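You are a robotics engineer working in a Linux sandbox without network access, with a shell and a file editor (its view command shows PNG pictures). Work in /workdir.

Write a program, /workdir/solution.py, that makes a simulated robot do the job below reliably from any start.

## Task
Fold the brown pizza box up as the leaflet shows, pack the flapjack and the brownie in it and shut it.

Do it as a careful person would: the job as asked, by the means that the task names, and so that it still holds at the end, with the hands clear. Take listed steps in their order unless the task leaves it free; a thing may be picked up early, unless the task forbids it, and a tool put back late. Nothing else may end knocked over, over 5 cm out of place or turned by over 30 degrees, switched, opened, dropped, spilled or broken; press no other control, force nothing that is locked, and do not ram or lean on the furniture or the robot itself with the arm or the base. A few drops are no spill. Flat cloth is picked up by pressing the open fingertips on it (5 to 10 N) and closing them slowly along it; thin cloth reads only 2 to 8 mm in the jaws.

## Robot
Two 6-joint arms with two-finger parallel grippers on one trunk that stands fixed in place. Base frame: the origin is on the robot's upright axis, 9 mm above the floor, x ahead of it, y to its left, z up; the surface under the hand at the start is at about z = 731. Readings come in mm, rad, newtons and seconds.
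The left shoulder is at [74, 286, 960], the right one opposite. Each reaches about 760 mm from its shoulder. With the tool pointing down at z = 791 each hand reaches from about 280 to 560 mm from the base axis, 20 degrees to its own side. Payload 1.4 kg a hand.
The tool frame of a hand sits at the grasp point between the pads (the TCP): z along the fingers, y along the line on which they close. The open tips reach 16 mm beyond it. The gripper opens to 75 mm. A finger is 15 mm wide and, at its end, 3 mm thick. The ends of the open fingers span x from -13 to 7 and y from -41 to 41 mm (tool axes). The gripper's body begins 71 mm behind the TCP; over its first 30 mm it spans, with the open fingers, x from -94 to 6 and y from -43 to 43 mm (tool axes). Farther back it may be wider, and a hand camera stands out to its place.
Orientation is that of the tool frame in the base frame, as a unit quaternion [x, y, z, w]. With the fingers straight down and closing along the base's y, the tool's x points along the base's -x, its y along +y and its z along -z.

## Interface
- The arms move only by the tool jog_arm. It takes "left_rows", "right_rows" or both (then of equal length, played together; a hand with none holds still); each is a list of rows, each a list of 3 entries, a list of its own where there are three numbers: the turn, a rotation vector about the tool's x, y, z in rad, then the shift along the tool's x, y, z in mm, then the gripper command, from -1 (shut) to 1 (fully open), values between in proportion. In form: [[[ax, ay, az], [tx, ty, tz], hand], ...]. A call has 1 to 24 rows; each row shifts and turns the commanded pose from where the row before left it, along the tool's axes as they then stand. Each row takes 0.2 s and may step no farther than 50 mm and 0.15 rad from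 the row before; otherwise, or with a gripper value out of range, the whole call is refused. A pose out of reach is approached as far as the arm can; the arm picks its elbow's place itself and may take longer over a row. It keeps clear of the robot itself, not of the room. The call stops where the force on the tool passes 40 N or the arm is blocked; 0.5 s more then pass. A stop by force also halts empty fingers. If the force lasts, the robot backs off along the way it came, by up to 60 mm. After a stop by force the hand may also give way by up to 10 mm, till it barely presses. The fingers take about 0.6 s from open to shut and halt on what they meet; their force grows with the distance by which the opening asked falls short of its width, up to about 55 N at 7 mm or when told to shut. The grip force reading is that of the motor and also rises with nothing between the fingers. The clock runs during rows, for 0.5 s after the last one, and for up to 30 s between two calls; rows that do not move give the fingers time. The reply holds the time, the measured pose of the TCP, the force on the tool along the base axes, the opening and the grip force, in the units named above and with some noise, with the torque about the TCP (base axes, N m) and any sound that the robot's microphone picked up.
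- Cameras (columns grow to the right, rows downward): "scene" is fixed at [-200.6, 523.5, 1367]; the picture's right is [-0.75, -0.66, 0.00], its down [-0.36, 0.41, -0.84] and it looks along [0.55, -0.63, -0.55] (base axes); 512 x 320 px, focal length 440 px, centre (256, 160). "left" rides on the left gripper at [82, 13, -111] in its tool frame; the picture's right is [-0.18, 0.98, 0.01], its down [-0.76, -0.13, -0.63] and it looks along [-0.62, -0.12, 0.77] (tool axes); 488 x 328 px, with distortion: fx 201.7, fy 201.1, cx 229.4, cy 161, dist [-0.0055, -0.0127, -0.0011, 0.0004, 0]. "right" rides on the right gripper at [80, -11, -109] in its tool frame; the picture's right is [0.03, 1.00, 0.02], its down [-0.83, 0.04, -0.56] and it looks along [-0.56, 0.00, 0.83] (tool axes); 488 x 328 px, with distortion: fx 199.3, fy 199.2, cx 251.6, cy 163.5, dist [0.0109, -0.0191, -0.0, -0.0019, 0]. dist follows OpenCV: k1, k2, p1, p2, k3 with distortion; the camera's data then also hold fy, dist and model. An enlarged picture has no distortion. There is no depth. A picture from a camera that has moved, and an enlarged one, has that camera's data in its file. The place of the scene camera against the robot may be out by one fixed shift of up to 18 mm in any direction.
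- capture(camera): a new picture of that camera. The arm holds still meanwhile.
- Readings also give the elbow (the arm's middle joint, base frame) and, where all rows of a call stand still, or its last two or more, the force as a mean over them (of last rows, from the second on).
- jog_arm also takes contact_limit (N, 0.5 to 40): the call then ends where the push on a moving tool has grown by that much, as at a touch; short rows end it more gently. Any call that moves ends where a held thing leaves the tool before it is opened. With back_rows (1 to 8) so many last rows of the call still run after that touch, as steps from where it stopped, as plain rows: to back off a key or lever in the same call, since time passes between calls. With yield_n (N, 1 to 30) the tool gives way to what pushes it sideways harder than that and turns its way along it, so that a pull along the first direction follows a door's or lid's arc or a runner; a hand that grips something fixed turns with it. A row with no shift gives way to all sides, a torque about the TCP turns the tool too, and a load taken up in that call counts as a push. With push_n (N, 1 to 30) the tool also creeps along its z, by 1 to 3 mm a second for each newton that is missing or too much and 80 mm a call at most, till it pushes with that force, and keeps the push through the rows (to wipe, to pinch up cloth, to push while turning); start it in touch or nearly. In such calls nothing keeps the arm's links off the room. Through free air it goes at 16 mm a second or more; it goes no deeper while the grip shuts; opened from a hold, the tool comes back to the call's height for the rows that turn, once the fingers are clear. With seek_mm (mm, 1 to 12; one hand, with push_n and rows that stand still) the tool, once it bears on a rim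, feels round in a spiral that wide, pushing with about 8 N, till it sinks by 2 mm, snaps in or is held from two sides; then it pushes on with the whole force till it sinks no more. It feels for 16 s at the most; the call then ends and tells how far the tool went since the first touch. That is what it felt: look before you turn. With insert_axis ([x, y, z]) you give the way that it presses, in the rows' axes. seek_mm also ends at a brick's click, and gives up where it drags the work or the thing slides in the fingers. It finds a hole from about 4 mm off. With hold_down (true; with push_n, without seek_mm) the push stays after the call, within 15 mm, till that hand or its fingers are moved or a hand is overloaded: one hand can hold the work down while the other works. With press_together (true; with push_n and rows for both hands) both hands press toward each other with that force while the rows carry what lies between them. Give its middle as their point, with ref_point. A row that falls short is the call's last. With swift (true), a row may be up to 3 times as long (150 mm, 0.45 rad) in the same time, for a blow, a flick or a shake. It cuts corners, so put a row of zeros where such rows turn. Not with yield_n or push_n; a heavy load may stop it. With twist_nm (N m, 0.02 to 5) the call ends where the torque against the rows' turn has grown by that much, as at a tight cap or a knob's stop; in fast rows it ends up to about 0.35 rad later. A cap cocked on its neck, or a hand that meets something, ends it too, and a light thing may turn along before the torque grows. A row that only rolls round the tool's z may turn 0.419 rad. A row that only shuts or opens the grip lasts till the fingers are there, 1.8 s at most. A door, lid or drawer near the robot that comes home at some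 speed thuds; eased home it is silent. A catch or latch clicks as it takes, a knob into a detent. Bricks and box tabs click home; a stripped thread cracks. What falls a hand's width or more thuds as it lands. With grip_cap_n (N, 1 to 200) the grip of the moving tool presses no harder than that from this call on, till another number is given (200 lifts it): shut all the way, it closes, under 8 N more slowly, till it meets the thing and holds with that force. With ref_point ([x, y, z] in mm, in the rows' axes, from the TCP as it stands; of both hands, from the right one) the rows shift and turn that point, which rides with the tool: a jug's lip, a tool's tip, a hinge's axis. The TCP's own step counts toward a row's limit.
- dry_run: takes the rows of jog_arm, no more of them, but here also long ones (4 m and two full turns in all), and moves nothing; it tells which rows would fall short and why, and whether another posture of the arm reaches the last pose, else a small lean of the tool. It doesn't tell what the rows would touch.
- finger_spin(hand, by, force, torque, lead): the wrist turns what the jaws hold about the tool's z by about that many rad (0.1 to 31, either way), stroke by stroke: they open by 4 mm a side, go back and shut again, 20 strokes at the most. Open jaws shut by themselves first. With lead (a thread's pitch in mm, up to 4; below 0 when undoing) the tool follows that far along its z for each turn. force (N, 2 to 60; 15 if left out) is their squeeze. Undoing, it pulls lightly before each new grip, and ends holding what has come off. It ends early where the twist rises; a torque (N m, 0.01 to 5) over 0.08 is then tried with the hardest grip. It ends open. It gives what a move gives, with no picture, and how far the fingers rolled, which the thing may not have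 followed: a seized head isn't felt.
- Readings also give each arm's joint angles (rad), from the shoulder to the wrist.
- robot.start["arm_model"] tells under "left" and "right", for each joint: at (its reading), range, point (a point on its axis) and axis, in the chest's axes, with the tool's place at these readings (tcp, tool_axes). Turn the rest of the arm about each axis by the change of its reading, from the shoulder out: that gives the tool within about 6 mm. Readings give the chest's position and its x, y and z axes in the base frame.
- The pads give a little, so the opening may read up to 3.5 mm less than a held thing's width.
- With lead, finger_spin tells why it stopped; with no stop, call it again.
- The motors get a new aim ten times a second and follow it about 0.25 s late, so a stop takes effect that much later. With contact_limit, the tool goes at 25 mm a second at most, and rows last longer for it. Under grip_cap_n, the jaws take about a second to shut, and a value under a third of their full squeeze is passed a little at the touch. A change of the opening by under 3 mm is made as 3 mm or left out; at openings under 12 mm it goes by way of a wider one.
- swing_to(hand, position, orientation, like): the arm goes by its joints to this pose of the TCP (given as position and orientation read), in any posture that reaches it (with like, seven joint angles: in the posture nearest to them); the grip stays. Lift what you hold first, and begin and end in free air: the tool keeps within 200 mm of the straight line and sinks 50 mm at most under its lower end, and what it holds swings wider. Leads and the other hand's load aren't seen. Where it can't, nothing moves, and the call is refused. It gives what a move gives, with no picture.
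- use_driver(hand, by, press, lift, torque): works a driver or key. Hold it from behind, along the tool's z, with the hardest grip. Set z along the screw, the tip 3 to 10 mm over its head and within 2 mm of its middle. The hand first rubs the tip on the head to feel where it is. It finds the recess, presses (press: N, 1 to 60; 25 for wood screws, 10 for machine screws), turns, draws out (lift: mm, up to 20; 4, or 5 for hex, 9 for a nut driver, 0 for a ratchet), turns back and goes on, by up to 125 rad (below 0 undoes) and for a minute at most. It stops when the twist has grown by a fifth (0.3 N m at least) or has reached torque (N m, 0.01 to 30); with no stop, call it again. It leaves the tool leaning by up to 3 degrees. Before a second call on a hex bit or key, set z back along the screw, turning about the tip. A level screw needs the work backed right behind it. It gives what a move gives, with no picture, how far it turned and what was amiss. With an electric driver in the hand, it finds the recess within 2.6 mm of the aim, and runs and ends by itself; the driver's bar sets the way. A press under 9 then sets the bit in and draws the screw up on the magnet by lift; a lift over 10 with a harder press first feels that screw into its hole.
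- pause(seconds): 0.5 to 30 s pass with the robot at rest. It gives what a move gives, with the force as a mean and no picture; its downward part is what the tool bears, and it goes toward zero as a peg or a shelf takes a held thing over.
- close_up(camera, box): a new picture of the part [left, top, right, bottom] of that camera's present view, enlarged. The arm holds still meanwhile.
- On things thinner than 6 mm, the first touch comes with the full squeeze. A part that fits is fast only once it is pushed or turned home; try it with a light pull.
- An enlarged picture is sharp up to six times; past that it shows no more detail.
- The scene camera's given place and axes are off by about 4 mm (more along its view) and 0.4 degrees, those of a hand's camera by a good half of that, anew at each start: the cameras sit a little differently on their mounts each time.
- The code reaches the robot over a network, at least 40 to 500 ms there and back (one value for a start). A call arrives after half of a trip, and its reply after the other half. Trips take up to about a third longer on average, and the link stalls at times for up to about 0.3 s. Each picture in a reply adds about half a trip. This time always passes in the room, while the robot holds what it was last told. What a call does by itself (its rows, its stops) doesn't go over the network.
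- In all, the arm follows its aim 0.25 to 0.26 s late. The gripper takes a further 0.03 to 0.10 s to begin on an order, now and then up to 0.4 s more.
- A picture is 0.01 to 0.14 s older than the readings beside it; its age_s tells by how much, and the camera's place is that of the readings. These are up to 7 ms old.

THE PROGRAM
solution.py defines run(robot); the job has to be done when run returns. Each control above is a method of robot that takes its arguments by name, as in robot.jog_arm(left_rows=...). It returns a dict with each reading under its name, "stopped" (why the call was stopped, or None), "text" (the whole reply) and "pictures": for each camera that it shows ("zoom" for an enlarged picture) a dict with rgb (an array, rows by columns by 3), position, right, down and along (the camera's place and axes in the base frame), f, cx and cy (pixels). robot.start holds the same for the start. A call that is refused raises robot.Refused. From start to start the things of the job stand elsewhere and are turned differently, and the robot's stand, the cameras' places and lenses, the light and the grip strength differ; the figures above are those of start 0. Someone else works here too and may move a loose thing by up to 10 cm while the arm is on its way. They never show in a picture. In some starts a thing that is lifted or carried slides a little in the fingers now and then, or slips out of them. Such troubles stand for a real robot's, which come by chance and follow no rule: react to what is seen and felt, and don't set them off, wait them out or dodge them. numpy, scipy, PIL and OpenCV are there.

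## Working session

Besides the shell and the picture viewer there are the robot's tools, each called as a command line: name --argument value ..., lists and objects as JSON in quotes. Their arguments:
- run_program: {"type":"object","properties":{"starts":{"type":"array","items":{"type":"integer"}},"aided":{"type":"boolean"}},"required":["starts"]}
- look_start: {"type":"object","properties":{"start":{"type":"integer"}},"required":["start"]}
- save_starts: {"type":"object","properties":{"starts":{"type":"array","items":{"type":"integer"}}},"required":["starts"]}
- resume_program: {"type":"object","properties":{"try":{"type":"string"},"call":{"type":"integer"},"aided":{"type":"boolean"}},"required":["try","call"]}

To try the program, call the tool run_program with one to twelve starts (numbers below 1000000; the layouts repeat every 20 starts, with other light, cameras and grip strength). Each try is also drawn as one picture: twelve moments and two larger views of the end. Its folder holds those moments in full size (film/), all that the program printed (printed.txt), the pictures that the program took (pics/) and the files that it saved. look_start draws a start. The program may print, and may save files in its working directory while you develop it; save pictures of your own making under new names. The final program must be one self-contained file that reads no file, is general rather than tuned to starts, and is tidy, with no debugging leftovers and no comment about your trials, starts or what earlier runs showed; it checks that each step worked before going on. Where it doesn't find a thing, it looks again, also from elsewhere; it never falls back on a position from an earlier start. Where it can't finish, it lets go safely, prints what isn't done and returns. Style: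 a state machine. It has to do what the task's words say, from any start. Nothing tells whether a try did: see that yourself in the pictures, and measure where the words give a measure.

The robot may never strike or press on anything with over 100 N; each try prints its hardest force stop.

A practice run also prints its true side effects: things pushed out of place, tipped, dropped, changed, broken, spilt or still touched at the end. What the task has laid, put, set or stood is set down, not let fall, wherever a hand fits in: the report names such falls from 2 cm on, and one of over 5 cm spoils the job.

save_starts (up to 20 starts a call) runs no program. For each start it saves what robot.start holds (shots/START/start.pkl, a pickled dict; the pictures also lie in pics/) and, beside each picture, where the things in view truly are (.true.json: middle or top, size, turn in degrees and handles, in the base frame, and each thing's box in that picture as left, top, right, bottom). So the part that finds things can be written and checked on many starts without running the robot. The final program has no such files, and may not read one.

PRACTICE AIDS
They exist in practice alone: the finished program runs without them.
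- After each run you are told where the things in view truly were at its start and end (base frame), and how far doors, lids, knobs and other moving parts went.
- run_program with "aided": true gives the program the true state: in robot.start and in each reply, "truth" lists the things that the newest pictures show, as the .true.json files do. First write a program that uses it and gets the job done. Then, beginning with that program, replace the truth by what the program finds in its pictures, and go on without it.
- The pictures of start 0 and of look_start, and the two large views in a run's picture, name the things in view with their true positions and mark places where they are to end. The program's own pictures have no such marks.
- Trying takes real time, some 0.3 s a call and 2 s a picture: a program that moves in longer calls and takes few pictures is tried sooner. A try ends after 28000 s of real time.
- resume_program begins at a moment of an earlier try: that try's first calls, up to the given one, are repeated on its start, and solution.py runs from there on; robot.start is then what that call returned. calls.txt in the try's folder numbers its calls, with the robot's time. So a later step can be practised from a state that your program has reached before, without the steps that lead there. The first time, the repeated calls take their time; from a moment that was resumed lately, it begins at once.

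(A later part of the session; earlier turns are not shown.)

```bash
cd /workdir; for s in 41 59; do echo "--- $s"; grep -n "== shut" runs/071_start$s/debug.txt; n=$(grep -n "== shut" runs/071_start$s/debug.txt | head -1 | cut -d: -f1); tail -n +$n runs/071_start$s/debug.txt | cut -c1-260; done; grep -n "^def " dev/fold.py
```

```text
--- 41
334:[1493] == shut 1 t=2159
363:[1610] == shut 2 t=2287
[1493] == shut 1 t=2159
[1493] ! choose  (('front', 0, 10, 1, 38), ('back', 0, 0, -1, 66)) 4.0
[1496] look l 101/0.61 0.49 d 0.4 1.7 [362. -43.   0.] [ 8.  3. -0.]
[1516] upright 90 26 nan 98 97 box [ 8.  3. -0.] tilt 0 tip [ -1.7 -76.3  78.2] err [-1.7  0.2  5.4] F [ 6. -8. -5.] w 74.9
[1522] eased 90 74 58 97 97 box [ 9.  4. -0.] tilt 0 tip [ -0.3 -55.2  56.4] err [-0.3  2.   6.6] F [-6. -3.  2.] w 74.9
[1539] follow 0 [1. 0. 0.] [ 1.  -6.  -0.6] [ 0.1 -0.1] 90 74 70 97 97
[1541] follow 0 [ 1.1 -1.  -0.1] [ 1.3 -5.3 -0.2] [ 0.3 -0.5] 90 73 70 97 97
[1543] follow 1 [ 1.3 -1.  -0.1] [ 3.8 -6.6 -0.5] [ 0.3 -0.4] 90 73 79 97 97
[1545] follow 1 [ 1.8 -1.  -0.1] [ 3.3 -6.5 -0.5] [ 0.2 -0.4] 90 73 79 97 97
[1547] follow 1 [ 2.2 -1.  -0.2] [ 2.9 -6.5 -0.8] [ 0.2 -0.4] 90 73 80 97 97
[1549] follow 1 [ 2.6 -1.  -0.2] [ 0.9 -6.7 -0.5] [ 0.3 -0.4] 90 72 82 97 97
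[1551] follow 2 [ 2.7 -1.  -0.3] [ 5.5 -6.   0.4] [ 0.4 -0.5] 90 73 84 97 97
[1553] follow 2 [ 3.4 -1.  -0.2] [ 5.  -6.   0.1] [ 0.4 -0.5] 90 72 84 97 97
[1555] follow 2 [ 4.  -1.  -0.2] [ 4.3 -5.4 -0.1] [ 0.2 -0.6] 90 72 86 97 97
[1557] follow 2 [ 4.6 -1.  -0.2] [ 3.7 -5.7 -0.1] [ 0.2 -0.7] 90 72 86 97 97
[1559] follow 2 [ 5.  -1.  -0.3] [ 3.  -5.4  0.1] [ 0.2 -0.7] 90 72 88 97 97
[1561] follow 2 [ 5.4 -1.  -0.2] [ 1.3 -5.3  0.2] [ 0.3 -0.7] 90 72 90 97 97
[1563] follow 3 [ 5.6 -1.  -0.2] [ 0.6 -4.9  0.2] [ 0.2 -2.1] 88 74 98 97 97
[1563] pushed 88 74 98 97 97 box [ 9.  4. -0.] tilt 0 tip [-4.9 82.1 52. ] err [-0.3 -0.9 -4.8] F [-10.  10.   0.] w 0.0
[1568] pressed 86 82 99 97 97 box [ 9.  4. -0.] tilt 0 tip [ -0.2 -58.6  55.4] err [-0.2 -2.6 10. ] F [-3. -6.  9.] w 74.9
[1576] home 87 90 92 97 96 box [10. 14. -0.] tilt 0 tip [  1.4 -50.6  47.2] err [1.4 4.7 5. ] F [-6. -3. 11.] w 74.9
[1588] look l 37/0.67 0.51 d 0.7 6.1 [362. -43.   0.] [10. 17. -1.]
[1591] look l 25/0.46 0.13 d 0.7 3.8 [366. -38.  -0.] [ 6. 12.  0.]
[1594] look l 41/0.41 0.26 d 0.8 3.5 [366. -38.  -0.] [ 6. 12. -0.]
[1597] look l 33/0.46 0.07 d 0.1 0.7 [366. -38.  -0.] [ 6. 12. -0.]
[1602] look r 54/0.52 0.41 d 4.0 22.1 [368. -26.   2.] [ 4.  0. -3.]
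[1607] look l 31/0.44 0.36 d 0.5 2.6 [365. -23.  -2.] [ 8. -2.  2.]
[1610] look l 18/0.56 0.48 d 0.5 2.5 [365. -25.  -2.] [ 7. -1.  1.]
[1610] seen [365. -25.  -2.] top 90(85) back 84(87) lid 94(89) flap 91(89) side+ 96(89) back ear+ 78(89) back ear- 78(89)
[1610] == shut 2 t=2287
[1613] end t=2307 wall=2401 cpu=173
--- 59
309:[1341] == shut 1 t=2014
326:[1420] == shut 2 t=2109
[1341] == shut 1 t=2014
[1341] ! choose  (('front', 0, 0, 1, 38), ('back', 0, 30, -1, 58)) 1.3
[1344] look l 131/0.63 0.56 d 0.3 0.8 [365. -84.   4.] [-6. -3. -0.]
[1366] upright 51 75 60 106 107 box [-2.  5.  2.] tilt 0 tip [ 20.1 -86.3  86.3] err [ 15.8 -12.4  14.6] F [  1. -13.   4.] w 74.7
[1370] eased 83 69 60 148 148 box [8. 8. 7.] tilt 0 tip [ 27.2 -43.5  80.5] err [22.9 14.6 28.3] F [-3. -1.  2.] w 74.7
[1379] follow 0 [1. 0. 0.] [ 2.  -2.2  0.7] [-0.  -0.1] 83 69 70 148 148
[1381] follow 1 [ 1.2 -0.5  0.1] [ 4.  -2.2  1.8] [-0.  -0.3] 83 70 80 148 148
[1383] follow 1 [ 1.7 -1.   0.2] [ 1.4 -1.5  1.4] [-0.1 -0.3] 82 70 82 148 148
[1385] follow 2 [ 1.8 -1.   0.4] [ 1.  -0.7 -1.7] [-0.  -0.4] 82 70 92 148 148
[1387] follow 3 [ 1.9 -1.   0.2] [ 0.7 -0.8 -2.2] [-0.  -0.5] 82 70 99 148 148
[1387] pushed 82 70 99 148 148 box [8. 7. 7.] tilt 0 tip [ 2.1 83.6 55.1] err [ 2.1  0.5 -0.7] F [-6.  8. -1.] w 0.0
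[1392] pressed 81 81 97 161 161 box [8. 7. 7.] tilt 0 tip [ 25.8 -40.1  68.6] err [21.4 16.4 20.8] F [-6. -3. 11.] w 74.7
[1400] home 78 92 57 170 171 box [8. 7. 7.] tilt 0 tip [ 25.3 -42.7  60.5] err [20.9 13.  15.8] F [-2.  1. 13.] w 74.4
[1412] look l 40/0.61 0.59 d 6.0 13.1 [365. -84.   4.] [6. 8. 6.]
[1415] look l 47/0.46 0.26 d 0.4 5.2 [366. -66.  10.] [  5. -11.   0.]
[1420] look l 35/0.77 0.63 d 0.3 7.5 [366. -66.  10.] [  5. -11.   0.]
[1420] seen [372. -66.  10.] top 90(84) inner 90(95) back 91(43) lid 87(52) flap 106(59) wing+ 95(101) back ear- 71(88) wing- 94(102)
[1420] == shut 2 t=2109
[1423] end t=2129 wall=2192 cpu=153
12:def sprung_back(angle):
17:def on_panel(radius, angle):
59:def stances(rig, name, alongs=(0,), leans=(0,)):
64:def pressing_pose(rig, place, heading, tilt, facing, height=CARD):
73:def pressing_options(arm, places):
79:def press_down(rig, arm, way):
84:def take_stand(rig, arm, plan, options, places, force, angles=None, brace=0):
99:def drag_box(rig, to):
122:def pinch_side(rig, name, to):
143:def carry_box(rig, to):
155:def straighten(rig, name):
165:def pry_up(rig, name, to_angle):
219:def bend_over(rig, name, alongs, holds, to_angle, dwell):
252:def ear_way(rig, name, angle, heading, tilt, lift=0.0):
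265:def tuck_ear(rig, name, arm, to_angle):
287:def front_shape(rig):
291:def rolling(stance, shape, force=0.0):
301:def heeled(stance, lean=0, opening=LOOSE, force=0):
308:def stand_before_front(rig, locking=False):
322:def raise_front(rig):
340:def unroll_front(rig):
353:def roll_and_lock(rig):
391:def lid_end(rig):
396:def lift_lid(rig):
420:def raise_back(rig):
443:def shut_lid(rig):
```

```bash
cd /workdir && cat dev/dbg.py | head -90
```

```text
from truth import *  #DEV
from viz import *  #DEV
from job import *  #DEV
import pickle, os, copy, time, zlib, base64, io, traceback
np.set_printoptions(precision=1, suppress=True, linewidth=200)
_DBG={'n':0,'txt':[],'robot':None,'rec':[],'base':0,'troubles':0}
CK=None; OPT={}
def now():
    R=_DBG['robot']; return _DBG['base']+len(R.log)-1 if R else 0
def debug(*a):
    _DBG['txt'].append(' '.join(map(str,('[%d]'%now(),)+a)))
    if _DBG['robot'] is None: print(_DBG['txt'][-1])
class Log:
    def __init__(s,robot): s.r=robot; s.start=robot.start; s.Refused=robot.Refused; s.log=[('start',{},robot.start)]; s.truth=truth_of(robot.start); s.t=0
    def __getattr__(s,n):
        if n.startswith('__'): raise AttributeError(n)
        def f(**k):
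            if len(s.log)>1 and time.time()-s.log[1][2]['wall']>OPT.get('wall',4200): raise Stop
            r=getattr(s.r,n)(**k)
            if n=='dry_run': s.dry=r['text']
            s.log.append((n,k,{**r,'pictures':{},'wall':time.time(),'cpu':time.process_time()})); s.truth=truth_of(r) or s.truth; s.t=r.get('time_s',s.t); return r
        return f
def _strip(o):
    if isinstance(o,dict): return {k:(np.zeros_like(v) if k=='rgb' else _strip(v)) for k,v in o.items()}
    return o
class _P(pickle.Pickler):
    def persistent_id(s,o):
        if isinstance(o,Log): return 'robot'
        if callable(o) and hasattr(o,'__name__') and globals().get(o.__name__) is o and o.__module__==Log.__module__: return o.__name__
class _U(pickle.Unpickler):
    def persistent_load(s,p): return _DBG['robot'] if p=='robot' else globals()[p]
def save(state,name):
    R=_DBG['robot']
    if R is None: return
    f=io.BytesIO(); _P(f).dump((state,_strip(R.start),now(),_DBG.get('B0')))
    open('%s_%d.ck'%(name,now()),'wb').write(base64.b64encode(zlib.compress(f.getvalue())))
def restore():
    R=_DBG['robot']
    if CK is None: return None
    state,start,_DBG['base'],_DBG['B0']=_U(io.BytesIO(zlib.decompress(base64.b64decode(CK)))).load()
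    if R: R.start=start
    return state
class Stop(Exception): pass
def turn_begins(job):
    R=_DBG['robot']; name=job.STATES[job.state][0]
    debug('==',name,job.turns,'t=%.0f'%(R.t if R else 0))
    if job.rig.things: save(job,name)
    if job.turns>OPT.get('turns',99): raise Stop
    if OPT.get('skip') and job.turns>dict(sides=12,ears=10,front_wall=7,inner_wall=8,lid_edges=13,back_wall=5,pack=6,shut=4).get(name,99):
        debug('! SKIP')
        if name in('shut','sides'): raise Stop
        job.state+=1; job.turns=1
def stage_done(job):
    snap(job.rig,(0,-60,30),300,job.STATES[job.state-1][0])
    if job.STATES[job.state-1][0]==OPT.get('until'): raise Stop
def troubled(e):
    debug('! TROUBLE',str(e)[:200],[f.name for f in traceback.extract_tb(e.__traceback__)[1:]]); _DBG['troubles']+=1
    if _DBG['troubles']>OPT.get('troubles',6): raise Stop
def run(robot):
    robot=_DBG['robot']=Log(robot)
    try: main(robot)
    except Stop: pass
    finally:
        L=robot.log; debug('end t=%.0f wall=%.0f cpu=%.0f'%(robot.t,time.time()-L[min(1,len(L)-1)][2].get('wall',0),time.process_time()))
        pickle.dump(L,open('log.pkl','wb')); open('debug.txt','w').write('\n'.join(_DBG['txt'])+'\n')
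        for k in range(0,len(_DBG['rec']),16): pickle.dump(_DBG['rec'][k:k+16],open('rec%02d.pkl'%(k//16),'wb'))
def main(robot):
    job=restore() or Job(robot)
    if 'only' in OPT: job.STATES=[s for s in Job.STATES if s[0] in OPT['only'].split(',')]
    if CK: job.turns=0; job.rig.worked=list(getattr(job.rig,'worked',[])); job.choices={}; job.rig.chosen=Counter()
    if not hasattr(job.rig,'locked'): job.rig.lock(LOCKED if job.state>4 else {})
    if 'do' in OPT: exec(OPT['do'])
    job.run()
def truth():
    R=_DBG['robot']; t=R.truth if R else {}
    return true_box(t) if 'floor' in t else (None,{n:x['now'] for n,x in t.items() if 'now' in x})
def record(rig,picture,*args,kind='box'):
    R=_DBG['robot']; P={k:v for k,v in picture.items() if k not in('log','free','drawn','bars')}
    _DBG['rec'].append(dict(kind=kind,call=now(),picture=P,args=copy.deepcopy([tuple(a) if isinstance(a,Block) else a for a in args]),truth=R.truth,box=rig.box()))
def place_of(B): return np.r_[B[:2,3],np.degrees(np.arctan2(B[1,0],B[0,0]))]
def report(rig,arm,picture,f):
    B,ang=truth(); _DBG.setdefault('ang',{}).update(ang)
    debug('look',arm.side[0],'%d/%.2f'%(len(f.match),f.match.mean() if len(f.match) else 0),'%.2f'%f.weakest,'d',np.degrees(np.linalg.norm(f.shift[:3])).round(1),np.linalg.norm(f.shift[3:]).round(1),place_of(rig.box()).round(),'' if B is None else (place_of(B)-place_of(rig.box())).round())
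def shape_report(rig,views):
    ang=_DBG['ang']; _DBG['rec'].append(dict(kind='shape',call=now(),views=[({k:v for k,v in p.items() if k not in('log','free','drawn')},c) for p,_,c in views],ang=dict(ang),found=dict(rig.angles),worked=rig.worked))
    debug('seen',place_of(rig.box()).round(),' '.join('%s %.0f(%.0f)'%(n,a,ang.get(n,np.nan)) for n,a in rig.angles.items() if n in rig.worked or abs(a-ang.get(n,a))>5 or abs(a-_DBG.get('was',{}).get(n,a))>5)); _DBG['was']=dict(rig.angles)
def bar_error(rig,top):
    t=_DBG['robot'].truth; B=truth()[0]; B=_DBG['Bl']=_DBG.get('Bl') if B is None else B
    E=[]
    for n in ('flapjack','brownie'):
```

```bash
cd /workdir && sed -n 1,98p dev/fold.py && sed -n 388,500p dev/fold.py
```

```text
from look import *  #DEV

CREASE_MOMENT = 200.0       # N mm that it takes to bend a long crease
TILTS = (0, 10, -10, 20, -20, 30, -30, 40, -40)
FRONT = ("front", "top", "inner")
LOCKED = dict.fromkeys(FRONT + ("side+", "side-", "front ear+", "front ear-"), 90.0)
WALL = SIDE_END - SIDE_U
SHUT, TIGHT, LOOSE = 1.0, 9.3, 12.5         # openings; the last two are for the double front wall
HEEL = np.array([-94.0, 0.0, -71.0])        # the corner of the gripper's body


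def sprung_back(angle):
    """About where a crease comes to rest after it was bent so far."""
    return 0.57 * (angle - 8)


def on_panel(radius, angle):
    """Place (outward from the crease, above the table) on the outer face of a panel at this angle."""
    return polar(radius, angle) + CARD / 2 * np.array([sin(angle), 1 - cos(angle)])


class Stance(namedtuple("Stance", "rig name along tilt facing lean", defaults=(0, 0, 1, 0))):
    """A way for a hand to stand astride a crease that lies on the table, with an outer and an inner finger."""
    def __repr__(self): return str(self[1:])  #DEV

    def axes(self):
        """Outward, up and along the crease, from the table under it."""
        _, point, direction, _ = PANELS[self.name]
        out = np.array([*direction, 0.0])
        along = np.cross(out, UP)
        return self.rig.box() @ frame(np.c_[out, UP, along], np.r_[point, 0] + self.along * np.abs(along))

    def finger(self, width, which=1):
        """The lower inner corner of the outer (1) or inner (-1) fingertip, in the hand's axes."""
        return TIP + [-5 * np.sign(self.tilt * self.facing), which * self.facing * width / 2, 0]

    def way(self, place, lean, width, push=(0, 0), which=1, opening=None, step=5.0, touch=None):
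        """That fingertip at a place (outward, up), the hand's top leaning outward by some degrees."""
        axes, at = self.axes(), self.finger(width, which)
        y, z = self.facing * np.array([cos(lean), -sin(lean), 0]), -np.array([sin(lean), cos(lean), 0])
        R = np.c_[np.cross(y, z), y, z] @ turn([0, np.radians(self.tilt) * self.facing, 0])
        return Way(axes @ frame(R, np.r_[place, 0] - R @ at), width if opening is None else opening,
                   axes[:3, :2] @ push, step, at, touch)

    def leading(self, place, push=(0, 0), step=5.0, width=SHUT):
        """The back of the inner fingertip at a place."""
        return self.way(place + np.array([2.5, 0]), self.lean, width, push, -1, step=step)

    def swing_axes(self, angle):
        """Onward, toward the crease and along it, for a panel at this angle."""
        return self.axes()[:3, :3] @ turn([0, 0, np.radians(angle + 90)])

    def on_edge(self, shape, bite):
        """The place that lies a bite past the inner wall's edge, for these angles of the three front creases."""
        T = inverse(self.axes()) @ self.rig.box() @ panel_frames(dict(zip(FRONT, shape)))["inner"]
        return apply(T, (0, INNER_END, 0))[:2] - polar(bite, max(90 - self.lean, sum(shape)))


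def stances(rig, name, alongs=(0,), leans=(0,)):
    return [Stance(rig, name, along, tilt, facing, lean)
            for tilt, lean, along, facing in product(TILTS, leans, alongs, (1, -1))]


def pressing_pose(rig, place, heading, tilt, facing, height=CARD):
    """Both open fingertips on a place of the blank, the hand's top tilted toward a heading."""
    back = np.array([cos(heading), sin(heading), 0])
    z = -cos(tilt) * UP - sin(tilt) * back
    y = facing * np.cross(UP, back)
    R = np.c_[np.cross(y, z), y, z]
    return rig.box() @ frame(R, np.r_[place, height] - R @ (TIP - [4 * facing * (tilt > 0), 0, 0]))


def pressing_options(arm, places):
    sign = 1 if arm.side == "left" else -1
    return [(place, sign * heading, tilt, facing) for tilt, place, heading, facing
            in product((0, 15, 30, 38, 45), places, (90, 115, 65, 140, 40, 180), (1, -1))]


def press_down(rig, arm, way):
    rig.go(arm, Way(frame(origin=12 * UP) @ way.pose, step=15), Way(way.pose, step=4),
           Way(way.pose, push=-4 * UP, step=2), Way(way.pose, push=way.push[:3], step=8))


def take_stand(rig, arm, plan, options, places, force, angles=None, brace=0):
    """Brings the working hand over its first waypoint and has the other one press the box down at one of the
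    places, out of the way of the panels at these angles and perhaps braced. Gives the option that was chosen."""
    def hold(option):
        return [Way(pressing_pose(rig, *option), 50, brace - force * UP, touch=()), Way(pressing_pose(rig, *option, 85), 50)]

    holder = rig.other(arm)
    with rig.supposing(angles or {}):
        option, holding = rig.choose_both(arm, plan, options, hold, pressing_options(holder, places))
    approach(rig, arm, plan(option)[0])
    rig.hover(holder, hold(holding)[0], first=False)
    press_down(rig, holder, hold(holding)[0])
    return option


    rig.lift_off(rig.right)


def lid_end(rig):
    """Where the flap's crease is, from the back wall's foot."""
    return polar(WALL, rig.angles["back"]) + polar(LID_V - FLAP_V, rig.angles["back"] + rig.angles["lid"])


def lift_lid(rig):
    """Takes the flat lid by its flap and swings it up, so that its end stays off the table."""
    arm, begin, flap = rig.right, max(rig.angles["back"] + rig.angles["lid"], 0), rig.angles["flap"]

    def on_flap(stance, slope, radius=18, gap=0):
        frames = panel_frames({"back": slope / 6, "lid": 5 * slope / 6, "flap": flap})
        place = apply(inverse(stance.axes()) @ rig.box() @ frames["flap"], (0, FLAP_V - radius, -gap))
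        return stance.way(place[:2], 90 - slope - flap, CARD + 2 * gap, opening=SHUT + 2 * gap, step=8)

    def plan(stance):
        return [on_flap(stance, begin, 95, 14), on_flap(stance, begin, gap=14), on_flap(stance, 62), on_flap(stance, 20, 60, 14)]

    stance = take_stand(rig, arm, plan, stances(rig, "back", (0, 25, -25)), [(0, 12)], 10)
    rig.expect({"lid": 20, "back": 0})
    rig.go(arm, on_flap(stance, begin, 55, 14), grip_cap_n=200)
    rig.trim(arm, 2)
    rig.go(arm, on_flap(stance, begin, gap=14), on_flap(stance, begin), rest=3)
    rig.go(arm, *[on_flap(stance, slope) for slope in np.linspace(begin, 62, 7)])
    debug("lid", watch(rig))  #DEV
    rig.go(arm, *[on_flap(stance, slope) for slope in (48, 34, 20)], on_flap(stance, 20, gap=14), rest=2)
    rig.go(arm, on_flap(stance, 20, 60, 14))
    rig.lift_off(rig.left)


def raise_back(rig):
    """Reaches under the lid with shut fingers, wedges them under its crease and pushes the back wall upright."""
    arm, begin = rig.right, rig.angles["back"]

    def plan(stance):
        return [stance.leading((255, 85)), stance.leading((235, 14)), stance.leading((50, 5)),
                stance.leading(on_panel(40, 92), (-8, 0))]

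    stance = take_stand(rig, arm, plan, stances(rig, "back", leans=(54, 50)), [(0, 12), (0, 40)], 22, {"back": 90, "lid": 3})
    rig.expect({"back": 33, "lid": 22})
    under = [(WALL, 0) + polar(*place) for place in ((147, 5), (145, 25), (135, 45), (110, 62), (25, 62))]
    rig.go(arm, stance.leading((250, 14), step=15), *[stance.leading(place, step=14) for place in under], grip_cap_n=200)
    if begin < 8:
        rig.trim(arm, 1.5)
        rig.go(arm, stance.way((56, 0), stance.lean, SHUT, (0, -3)), stance.way((51, 0), stance.lean, SHUT, (-6, -2), step=4))
    angles = [angle for angle in (10, 22, 36, 50, 64, 78, 92) if angle > min(begin, 60)]
    rig.follow(arm, [stance.leading(polar(50, a) + (0, 3) if a < 30 else on_panel(44, a)) for a in angles],
               map(stance.swing_axes, angles), (2, 1, -2), (11, 6, 2), (4, 6, 0))
    rig.wait(10)
    rig.go(arm, stance.leading(polar(44, 60), step=8), stance.leading((70, 35), step=12), stance.leading((215, 80), step=20))
    rig.lift_off(rig.left)


def shut_lid(rig):
    """The right hand pushes the back wall upright with one finger and lays the lid over with the other. The left
    one backs the box meanwhile, then pushes the flap in behind the front wall, and the lid is pressed home."""
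    left, right = rig.arms
    behind = max(lid_end(rig)[0] + 45, 110)

    def backing(stance):
        return [stance.leading((16, 85)), stance.leading((16, 32), step=12), stance.way((20, 56), 12, SHUT)]

    def closing(stance):
        return [stance.way((behind, 85), 50, 30), stance.way((behind, 30), stance.lean, 30, step=14),
                stance.way((2, 36), stance.lean, FULL_OPEN), stance.way((2, 36), 10, FULL_OPEN, (-6, -10))]

    def laid_over(lean, push):
        way = back.way((1, 37), lean, FULL_OPEN, push)
        return Way(way.pose, FULL_OPEN, way.push[:3], 5, back.finger(FULL_OPEN, -1))

    with rig.supposing({"back": 90, "lid": 90}):
        front, back = rig.choose_both(left, backing, stances(rig, "front", leans=(38,)),
                                      closing, stances(rig, "back", leans=(66, 58)))
    approach(rig, left, backing(front)[0])
    rig.travel(right, right.joints_for(closing(back)[0].pose), 30)
    rig.expect({"back": 88, "lid": 93, "flap": 85})
    rig.go(left, backing(front)[1], grip_cap_n=200)
    rig.trim(left, 2)
    rig.go(left, front.leading((1, 32), (-1, 0)))
    rig.go(right, closing(back)[1], back.way((110, 30), back.lean, 30, step=12),
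           *[back.way((out, 30), back.lean, FULL_OPEN, step=8) for out in (110, 45)], grip_cap_n=200)
    rig.go(right, *[back.way(on_panel(37, a), back.lean, FULL_OPEN, polar(a / 18, a + 90), step=3) for a in (55, 70, 82, 92)])
    tell(rig, 'upright', right)  #DEV
    rig.go(right, *[back.way((1, 37), lean, FULL_OPEN, (-6, 0), step=4) for lean in (48, 34, 20)], rest=3)
    rig.go(right, back.way((1, 37), 20, FULL_OPEN, (-1, 0)))
    tell(rig, 'eased', right)  #DEV
    rig.go(left, front.leading((18, 36)))
    front = front._replace(lean=12)
    rig.go(left, front.leading((22, 56)))
    rig.trim(left, 1.5)
    snap(rig, (0, 40, 50), 200)  #DEV
    rig.follow(left, [front.leading((out, 56)) for out in (8, 0, -6, -11)], [front.swing_axes(90)] * 4,
               (0, -1, -2), (8, 1, 2), (1, 0, 0), 2.5)
    tell(rig, 'pushed', left)  #DEV
    snap(rig, (0, 40, 50), 200)  #DEV
    for lean, force in ((16, 2), (13, 5)):
        rig.go(right, laid_over(lean, (-3, -force)))
    tell(rig, 'pressed', right)  #DEV
    rig.go(left, front.leading((-8, 56)), front.leading((15, 58)))
    for force in (5, 8, 10):
        rig.go(right, laid_over(8, (-1, -force)))
    tell(rig, 'home', right)  #DEV
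    rig.go(right, back.way((1, 37), 8, FULL_OPEN), back.way((12, 45), 8, FULL_OPEN))
    rig.lift_off(right, 110)
    rig.lift_off(left, 110)
    rig.wait(5)
```

```bash
cd /workdir && cat dev/look.py dev/box.py
```

```text
from rig import *  #DEV
from itertools import islice

DOWNWARD = np.diag([1.0, -1.0, -1.0])
SIGHT = np.array([-0.3, 0.0, 0.954])        # from a hand's camera into the free part of its picture
BOARD = 10.0
APEXES = np.array([[5.2, -38.6, 15.0], [5.2, 38.6, 15.0]])


def take_picture(rig, arm):
    return prepare(rig.robot.capture(camera=arm.side)["pictures"][arm.side])


def viewpoints(rig, arm, target, distance, slants=(0, 20)):
    """Joint angles at which a hand has room and sees a point, the upright ones first."""
    parked = arm_spheres(rig.other(arm), PARKED, FULL_OPEN)
    inward = unit((arm.chain.points[0] - target) * [1, 1, 0])
    for lean, slant, heading in product((0, 20, 40), slants, sorted(range(0, 360, 30), key=lambda h: abs(h - 180))):
        R = (turn(np.radians(lean) * np.cross(UP, inward)) @ turn([0, 0, np.radians(heading)])
             @ turn([0, np.radians(slant), 0]) @ DOWNWARD)
        q = arm.joints_for(frame(R, target - R @ (arm.lens[:3, 3] + distance * SIGHT)))
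        if max((R @ SIGHT)[2], R[2, 2]) < -0.72 and arm.chain.margin(q) > 0.15:
            spheres = arm_spheres(arm, q, FULL_OPEN)
            if not rig.cramp(spheres) and sphere_gap(spheres, parked) > 70:
                yield q


def view(rig, arm, q):
    """A picture from these joint angles, with the other arm out of the way."""
    rig.park(rig.other(arm))
    rig.travel(arm, q)
    return take_picture(rig, arm)


def overviews(rig, arm, spots, distance):
    """Pictures from high above some places on the table."""
    for spot in spots:
        q = next(viewpoints(rig, arm, np.array([*spot, TABLE]), distance, (0, -15)), None)
        if q is not None:
            yield view(rig, arm, q)


def find_box(rig):
    """Searches the whole work place for the box as far as it has been folded."""
    for arm, spots in ((rig.right, [(340, -210), (400, -120), (330, -330)]), (rig.left, [(350, 0)])):
        for picture in overviews(rig, arm, spots, 400):
            camera = arm.pose() @ arm.lens
            known = set(PANELS) - set(carried_by(rig.worked))
            ends = folded(visible_lines(rig.angles, np.array([-100, -60, 380.0]), known), rig.angles)
            places = search(picture, camera, ends[::1 + len(ends) // 100] + TABLE * UP, np.arange(200, 560, 8.0),
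                            np.arange(-370, 60, 8.0), np.radians(np.arange(-64, 65, 2.0)), 6)
            rig.box_moved(6, 0.03, places[0])
            rig.box_moved(3, 0.01, max(places, key=lambda at: (rig.measure(arm, picture, at)[0].match - 0.3).sum()))
            if rig.take_in(arm, picture) is not None:
                return
    raise Trouble("the box is not to be seen")


def clarity(rig, eye):
    """How well the angles of the creases that were worked on would show to an eye."""
    lines = visible_lines(rig.angles, eye, carried_by(rig.worked))
    rays = unit(folded(lines, rig.angles) - eye)
    sideways = unit(np.cross(rays[:, 0], rays[:, 1]))
    moved = [unit(folded(lines, {**rig.angles, name: rig.angles[name] + 1}) - eye) for name in rig.worked]
    slopes = np.einsum("nj,cnkj->cn", sideways, moved)
    return np.linalg.slogdet(np.eye(len(slopes)) + 1e6 * slopes @ slopes.T)[1] / len(slopes)


def close_views(rig, arm):
    """Views of the creases that were worked on, from places that lie well apart across them."""
    frames, names = panel_frames(rig.angles), rig.worked or ["floor"]
    target = 0.8 * np.mean([apply(frames[name], [*np.mean(PANELS[name][3], 0), 0]) for name in names], 0)
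    axis = frames[names[0]][:3, :3] @ np.cross([*PANELS[names[0]][2], 0], UP) if rig.worked else UP
    joints = list(viewpoints(rig, arm, apply(rig.box(), target), 250))
    eyes = np.array([apply(inverse(rig.box()) @ arm.corrected(q), arm.lens[:3, 3]) for q in joints])
    merits = [(clarity(rig, eye) if rig.worked else 0) - 0.3 * np.abs(q - arm.q).max() for q, eye in zip(joints, eyes)]
    apart = np.full(len(joints), 220.0 if rig.worked else 100.0)
    for _ in joints[:4]:
        best = np.argmax(merits + 5 * np.log(apart + 1))
        apart = np.minimum(apart, np.linalg.norm(np.cross(eyes - eyes[best], axis), axis=1))
        picture = view(rig, arm, joints[best])
        camera = rig.take_in(arm, picture)
        if camera is not None:
            yield picture, line_marks(picture), camera


def inspect(rig, arm):
    """Measures where the box now is, and the angles of its creases."""
    rig.box_moved(5, 0.035)
    views = list(islice(close_views(rig, arm), 2))
    if len(views) < 2:
        find_box(rig)
        views = list(islice(close_views(rig, arm), 2))
    if not views:
        raise Trouble("the box's shape is not to be made out")
    rig.angles = find_shape(views, rig.angles, rig.worked, rig.locked)
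    shape_report(rig, views)  #DEV
    rig.worked = []


def approach(rig, arm, way):
    """Takes a hand over a waypoint, and makes sure from there that the box still is where it was."""
    was = rig.box()
    rig.hover(arm, way)
    if rig.take_in(arm, take_picture(rig, arm)) is None:
        inspect(rig, arm)
        if np.abs(twist(inverse(was) @ rig.box()) * [0, 0, 150, 1, 1, 0]).max() > 8:
            raise Trouble("the box has been moved")
        rig.hover(arm, way)


def fingertip_picture(rig, arm):
    whole = rig.robot.start["pictures"][arm.side]
    pixels = to_pixels(whole, apply(inverse(arm.lens), APEXES))
    size = np.array(whole["rgb"].shape[1::-1])
    part = np.r_[np.clip(pixels.min(0) - 22, 0, size - 40), np.clip(pixels.max(0) + 22, 40, size)]
    return rig.robot.close_up(camera=arm.side, box=part.astype(int).tolist())["pictures"]["zoom"]


def find_lens(arm, pictures):
    """The camera's place on the hand, by where enlarged pictures on different grounds show the open fingertips."""
    ys, zs = np.arange(-9, 9, 0.1), np.arange(9, -12, -0.1)
    rays = []
    for tip in APEXES:
        grid = apply(inverse(arm.mount), tip + np.stack(np.broadcast_arrays(0, ys[None], zs[:, None]), -1))
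        red = np.max([cv2.remap(p["rgb"][..., 0], to_pixels(p, grid).astype(np.float32), None, cv2.INTER_LINEAR)
                      for p in pictures], 0)
        low, high = np.percentile(red[-30:], 8), np.median(red[:60])
        labels, _ = ndimage.label(red < (low + high) / 2)
        finger = labels == labels[-1, red[-1].argmin()]
        top = finger.any(1).argmax()
        if high < 1.8 * low + 10 or not 5 < top < len(zs) - 30 or finger[top + 12].sum() > 50:
            return None
        rays.append(unit(tip + [0, ys[finger[top + 12]].mean(), zs[top]] - arm.mount[:3, 3]))
    square = [np.eye(3) - np.outer(ray, ray) for ray in rays]
    lens = np.linalg.solve(sum(square) + 0.02 * np.eye(3),
                           sum(A @ tip for A, tip in zip(square, APEXES)) + 0.02 * arm.mount[:3, 3])
    debug("lens", arm.side, lens - arm.mount[:3, 3])  #DEV
    return lens if np.linalg.norm(lens - arm.mount[:3, 3]) < 9 else None


def calibrate(rig, arm):
    """Learns an arm's errors by looking at the blank, each time from where the hand's pose is least sure."""
    def doubt(q):
        H = rig.predict(arm, q, np.zeros(6), len(rig.places) - 1)[1] * np.c_[[60, 60, 60, 1, 1, 1]]
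        return np.trace(H @ rig.covariance @ H.T)

    def views(distance):
        spots = apply(rig.box(), [(0, v, 0) for v in ((70, -50, -190) if arm is rig.right else (150, 50, -60))])
        return [q for spot in spots for q in viewpoints(rig, arm, spot, distance, (-15, 10))]

    def next_view(choice):
        rig.travel(arm, choice.pop(int(np.argmax([doubt(q) for q in choice]))))

    def look():
        if rig.take_in(arm, take_picture(rig, arm)) is None:
            find_box(rig)
            rig.park(rig.other(arm))

    rig.park(rig.other(arm))
    far, tips, lens = views(270), [], None
    while lens is None and len(tips) < 5:
        next_view(far)
        tips.append(fingertip_picture(rig, arm))
        look()
        lens = find_lens(arm, tips[-2:]) if len(tips) > 1 else None
    if lens is not None:
        for sight in rig.sights:
            if sight[0] is arm:
                sight[4][:] = sight[4] @ frame(origin=arm.lens[:3, 3] - lens)
        arm.lens[:3, 3] = lens
    near = views(215)
    for _ in range(4):
        next_view(near)
        look()


def largest_patch(mask, xs, ys, height, inset, bridge):
    """The block that stands on the table over the largest patch in a top view, if there is a large one.
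    Parts that are only some cells apart count as one."""
    mask = ndimage.binary_opening(mask, iterations=2)
    labels = ndimage.label(ndimage.binary_dilation(mask, iterations=bridge))[0] * mask
    i, j = np.nonzero(labels == 1 + np.bincount(labels.ravel(), minlength=2)[1:].argmax())
    if len(i) < 450:
        return None
    middle, size, yaw = cv2.minAreaRect(np.c_[xs[i], ys[j]].astype(np.float32))
    return Block(lying(*middle, np.radians(yaw), TABLE), np.r_[np.divide(size, 2) - inset, height])


def find_board(rig):
    """The block that the board, the least red thing on the table, fills with the bars on it."""
    arm, xs, ys = rig.left, np.arange(170, 680, 4.0), np.arange(-120, 480, 4.0)
    for picture in overviews(rig, arm, [(370, 160), (460, 200), (300, 250), (400, 60), (420, 330)], 400):
        red = top_view(picture, redness(picture), arm.pose() @ arm.lens, frame(origin=(TABLE + BOARD) * UP), xs, ys)
        record(rig, picture, arm.pose() @ arm.lens, kind='board')  #DEV
        least, table = np.percentile(red, (1.5, 70))
        for share in (0.58, 0.72):
            board = largest_patch(red < table - max(share * (table - least), 0.1), xs, ys, BOARD + BAR[2], -5, 8)
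            if board and np.abs(board.half[:2] - 96).max() < 18:
                return board
    raise Trouble("the board with the bars is not to be seen")


def find_leaflet(picture, camera):
    """The block behind the leaning leaflet, by the foot and the left edge of its white page."""
    xs, ys, yaws = np.arange(420, 720, 4.0), np.arange(-440, -120, 4.0), np.radians(np.arange(-30, 31, 2.0))
    upward, warm = np.array([0.5, 0, 0.866]), redness(picture, BLUE)
    pairs = ([((-7, -s, 0), 8 * upward - (0, s, 0)) for s in np.linspace(10, 280, 14)]
             + [(s * upward + (0, 6, 0), s * upward - (0, 6, 0)) for s in np.linspace(10, 110, 7)])

    def contrast(yaw, pair):
        off, on = (top_view(picture, warm, camera, frame(origin=apply(lying(0, 0, yaw, TABLE), p)), xs, ys) for p in pair)
        return np.clip(off - on, -0.05, 0.25)

    scores = np.array([np.mean([contrast(yaw, pair) for pair in pairs], 0) for yaw in yaws])
    k, i, j = np.unravel_index(ndimage.gaussian_filter(scores, 0.7).argmax(), scores.shape)
    debug("leaflet", xs[i], ys[j], round(np.degrees(yaws[k])), scores[k, i, j].round(2))  #DEV
    half = np.array([60, 210, 153])
    pose = lying(xs[i], ys[j], yaws[k], TABLE) @ frame(turn([0, np.pi / 6, 0])) @ frame(origin=half * [1, -1, 1])
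    return Block(pose, half) if scores[k, i, j] > 0.09 else None


def find_things(rig):
    """What stands round the box: beyond it the leaflet and the yellow cloth, if they are near, and the board."""
    picture = next(overviews(rig, rig.right, [(560, -260), (500, -260)], 400))
    camera = rig.right.pose() @ rig.right.lens
    record(rig, picture, camera, kind='things')  #DEV
    xs, ys = np.arange(420, 760, 4.0), np.arange(-300, 140, 4.0)
    yellow = top_view(picture, redness(picture, BLUE), camera, frame(origin=(TABLE + 10) * UP), xs, ys)
    table, most = np.percentile(yellow, (45, 97))
    things = {"cloth": largest_patch(yellow > table + max(0.42 * (most - table), 0.15), xs, ys, 45, 14, 3),
              "leaflet": find_leaflet(picture, camera), "board": find_board(rig)}
    return {name: block for name, block in things.items() if block}
from kin import *  #DEV
from scipy.spatial import ConvexHull

# The blank, in mm, lying flat: u runs across it, v toward its front, from the middle of its floor.
CARD = 3.0
SIDE_U, SIDE_END = 86.5, 134.5
FLOOR_V, EAR_V = 91.5, 88.3
TOP_V, INNER_V, INNER_END = 139.5, 146.5, 192.0
LID_V, FLAP_V, FLAP_END = -139.7, -313.0, -352.6
WING_U, WING_END = 82.4, 121.9


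def across(*corners):
    """Outline that is symmetric across the blank, from its corners on the +u side."""
    return list(corners) + [(-u, v) for u, v in reversed(corners)]


def blank_panels():
    """name: (parent, point on the crease, direction from the crease into the panel, outline)."""
    panels = {
        "floor": (None, None, None, across((SIDE_U, -FLOOR_V), (SIDE_U, FLOOR_V))),
        "front": ("floor", (0, FLOOR_V), (0, 1), across((SIDE_U, FLOOR_V), (87.8, 97), (87.8, TOP_V))),
        "top": ("front", (0, TOP_V), (0, 1), across((83.5, TOP_V), (83.5, INNER_V))),
        "inner": ("top", (0, INNER_V), (0, 1), across(
            (83.5, INNER_V), (80, INNER_END), (64.5, INNER_END), (63.5, 195), (31.5, 195), (30.5, INNER_END))),
        "back": ("floor", (0, -FLOOR_V), (0, -1), across((SIDE_U, -FLOOR_V), (SIDE_U, LID_V))),
        "lid": ("back", (0, LID_V), (0, -1), across((WING_U, LID_V), (WING_U, FLAP_V))),
        "flap": ("lid", (0, FLAP_V), (0, -1), across((77, FLAP_V), (65.5, FLAP_END))),
    }
    for tag, s in (("+", 1), ("-", -1)):
        def mirrored(*corners):
            return [(s * u, v) for u, v in corners]
        panels["side" + tag] = ("floor", (s * SIDE_U, 0), (s, 0), mirrored(
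            (SIDE_U, -EAR_V), (SIDE_END, -EAR_V), (SIDE_END, EAR_V), (SIDE_U, EAR_V)))
        panels["front ear" + tag] = ("side" + tag, (s * 111, EAR_V), (0, 1), mirrored(
            (90, EAR_V), (90, 147.5), (122.5, 147.5), (132.6, 128), (132.6, EAR_V)))
        panels["back ear" + tag] = ("side" + tag, (s * 111, -EAR_V), (0, -1), mirrored(
            (90, -EAR_V), (90, -143.3), (122.5, -143.3), (132.6, -124), (132.6, -EAR_V)))
        panels["wing" + tag] = ("lid", (s * WING_U, -240), (s, 0), mirrored(
            (WING_U, -146.5), (90.5, -148), (100, -154.5), (108, -165), (WING_END, -190), (WING_END, -291),
            (WING_U, -306)))
    return panels


PANELS = blank_panels()
CREASES = [name for name in PANELS if name != "floor"]
HULLS = {name: ConvexHull(panel[3]).equations for name, panel in PANELS.items()}


def depth_of(name):
    """How far a panel reaches from its crease, without tabs."""
    _, point, direction, outline = PANELS[name]
    return np.sort((np.array(outline) - point) @ direction)[-5 if name == "inner" else -1]


def panel_frames(angles):
    """Where each panel of the flat blank goes when the creases stand at these angles (degrees)."""
    frames = {"floor": np.eye(4)}
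    for name in CREASES:
        parent, point, (du, dv), _ = PANELS[name]
        hinge = about(np.array([*point, CARD / 2]), (dv, -du, 0), np.radians(angles.get(name, 0.0)))
        frames[name] = frames[parent] @ hinge
    return frames


def carried_by(creases):
    """The panels that move when these creases bend."""
    moved = []
    for name in CREASES:
        if name in creases or PANELS[name][0] in moved:
            moved.append(name)
    return moved


def camera_frame(picture):
    axes = np.array([picture["right"], picture["down"], picture["along"]]).T
    return frame(Rotation.from_matrix(axes).as_matrix(), picture["position"])


def to_pixels(picture, points):
    """Pixel columns and rows of points that are given in the camera's own axes."""
    xy = points[..., :2] / np.maximum(points[..., 2:], 1.0)
    if picture.get("dist") is not None:
        k1, k2, p1, p2, k3 = picture["dist"]
        x, y = xy[..., 0], xy[..., 1]
        r2 = np.minimum(x * x + y * y, 2.6)
        gain = 1 + r2 * (k1 + r2 * (k2 + r2 * k3))
        xy = np.stack([x * gain + 2 * p1 * x * y + p2 * (r2 + 2 * x * x),
                       y * gain + p1 * (r2 + 2 * y * y) + 2 * p2 * x * y], -1)
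    return xy * [picture["f"], picture.get("fy", picture["f"])] + [picture["cx"] - 0.5, picture["cy"] - 0.5]
```

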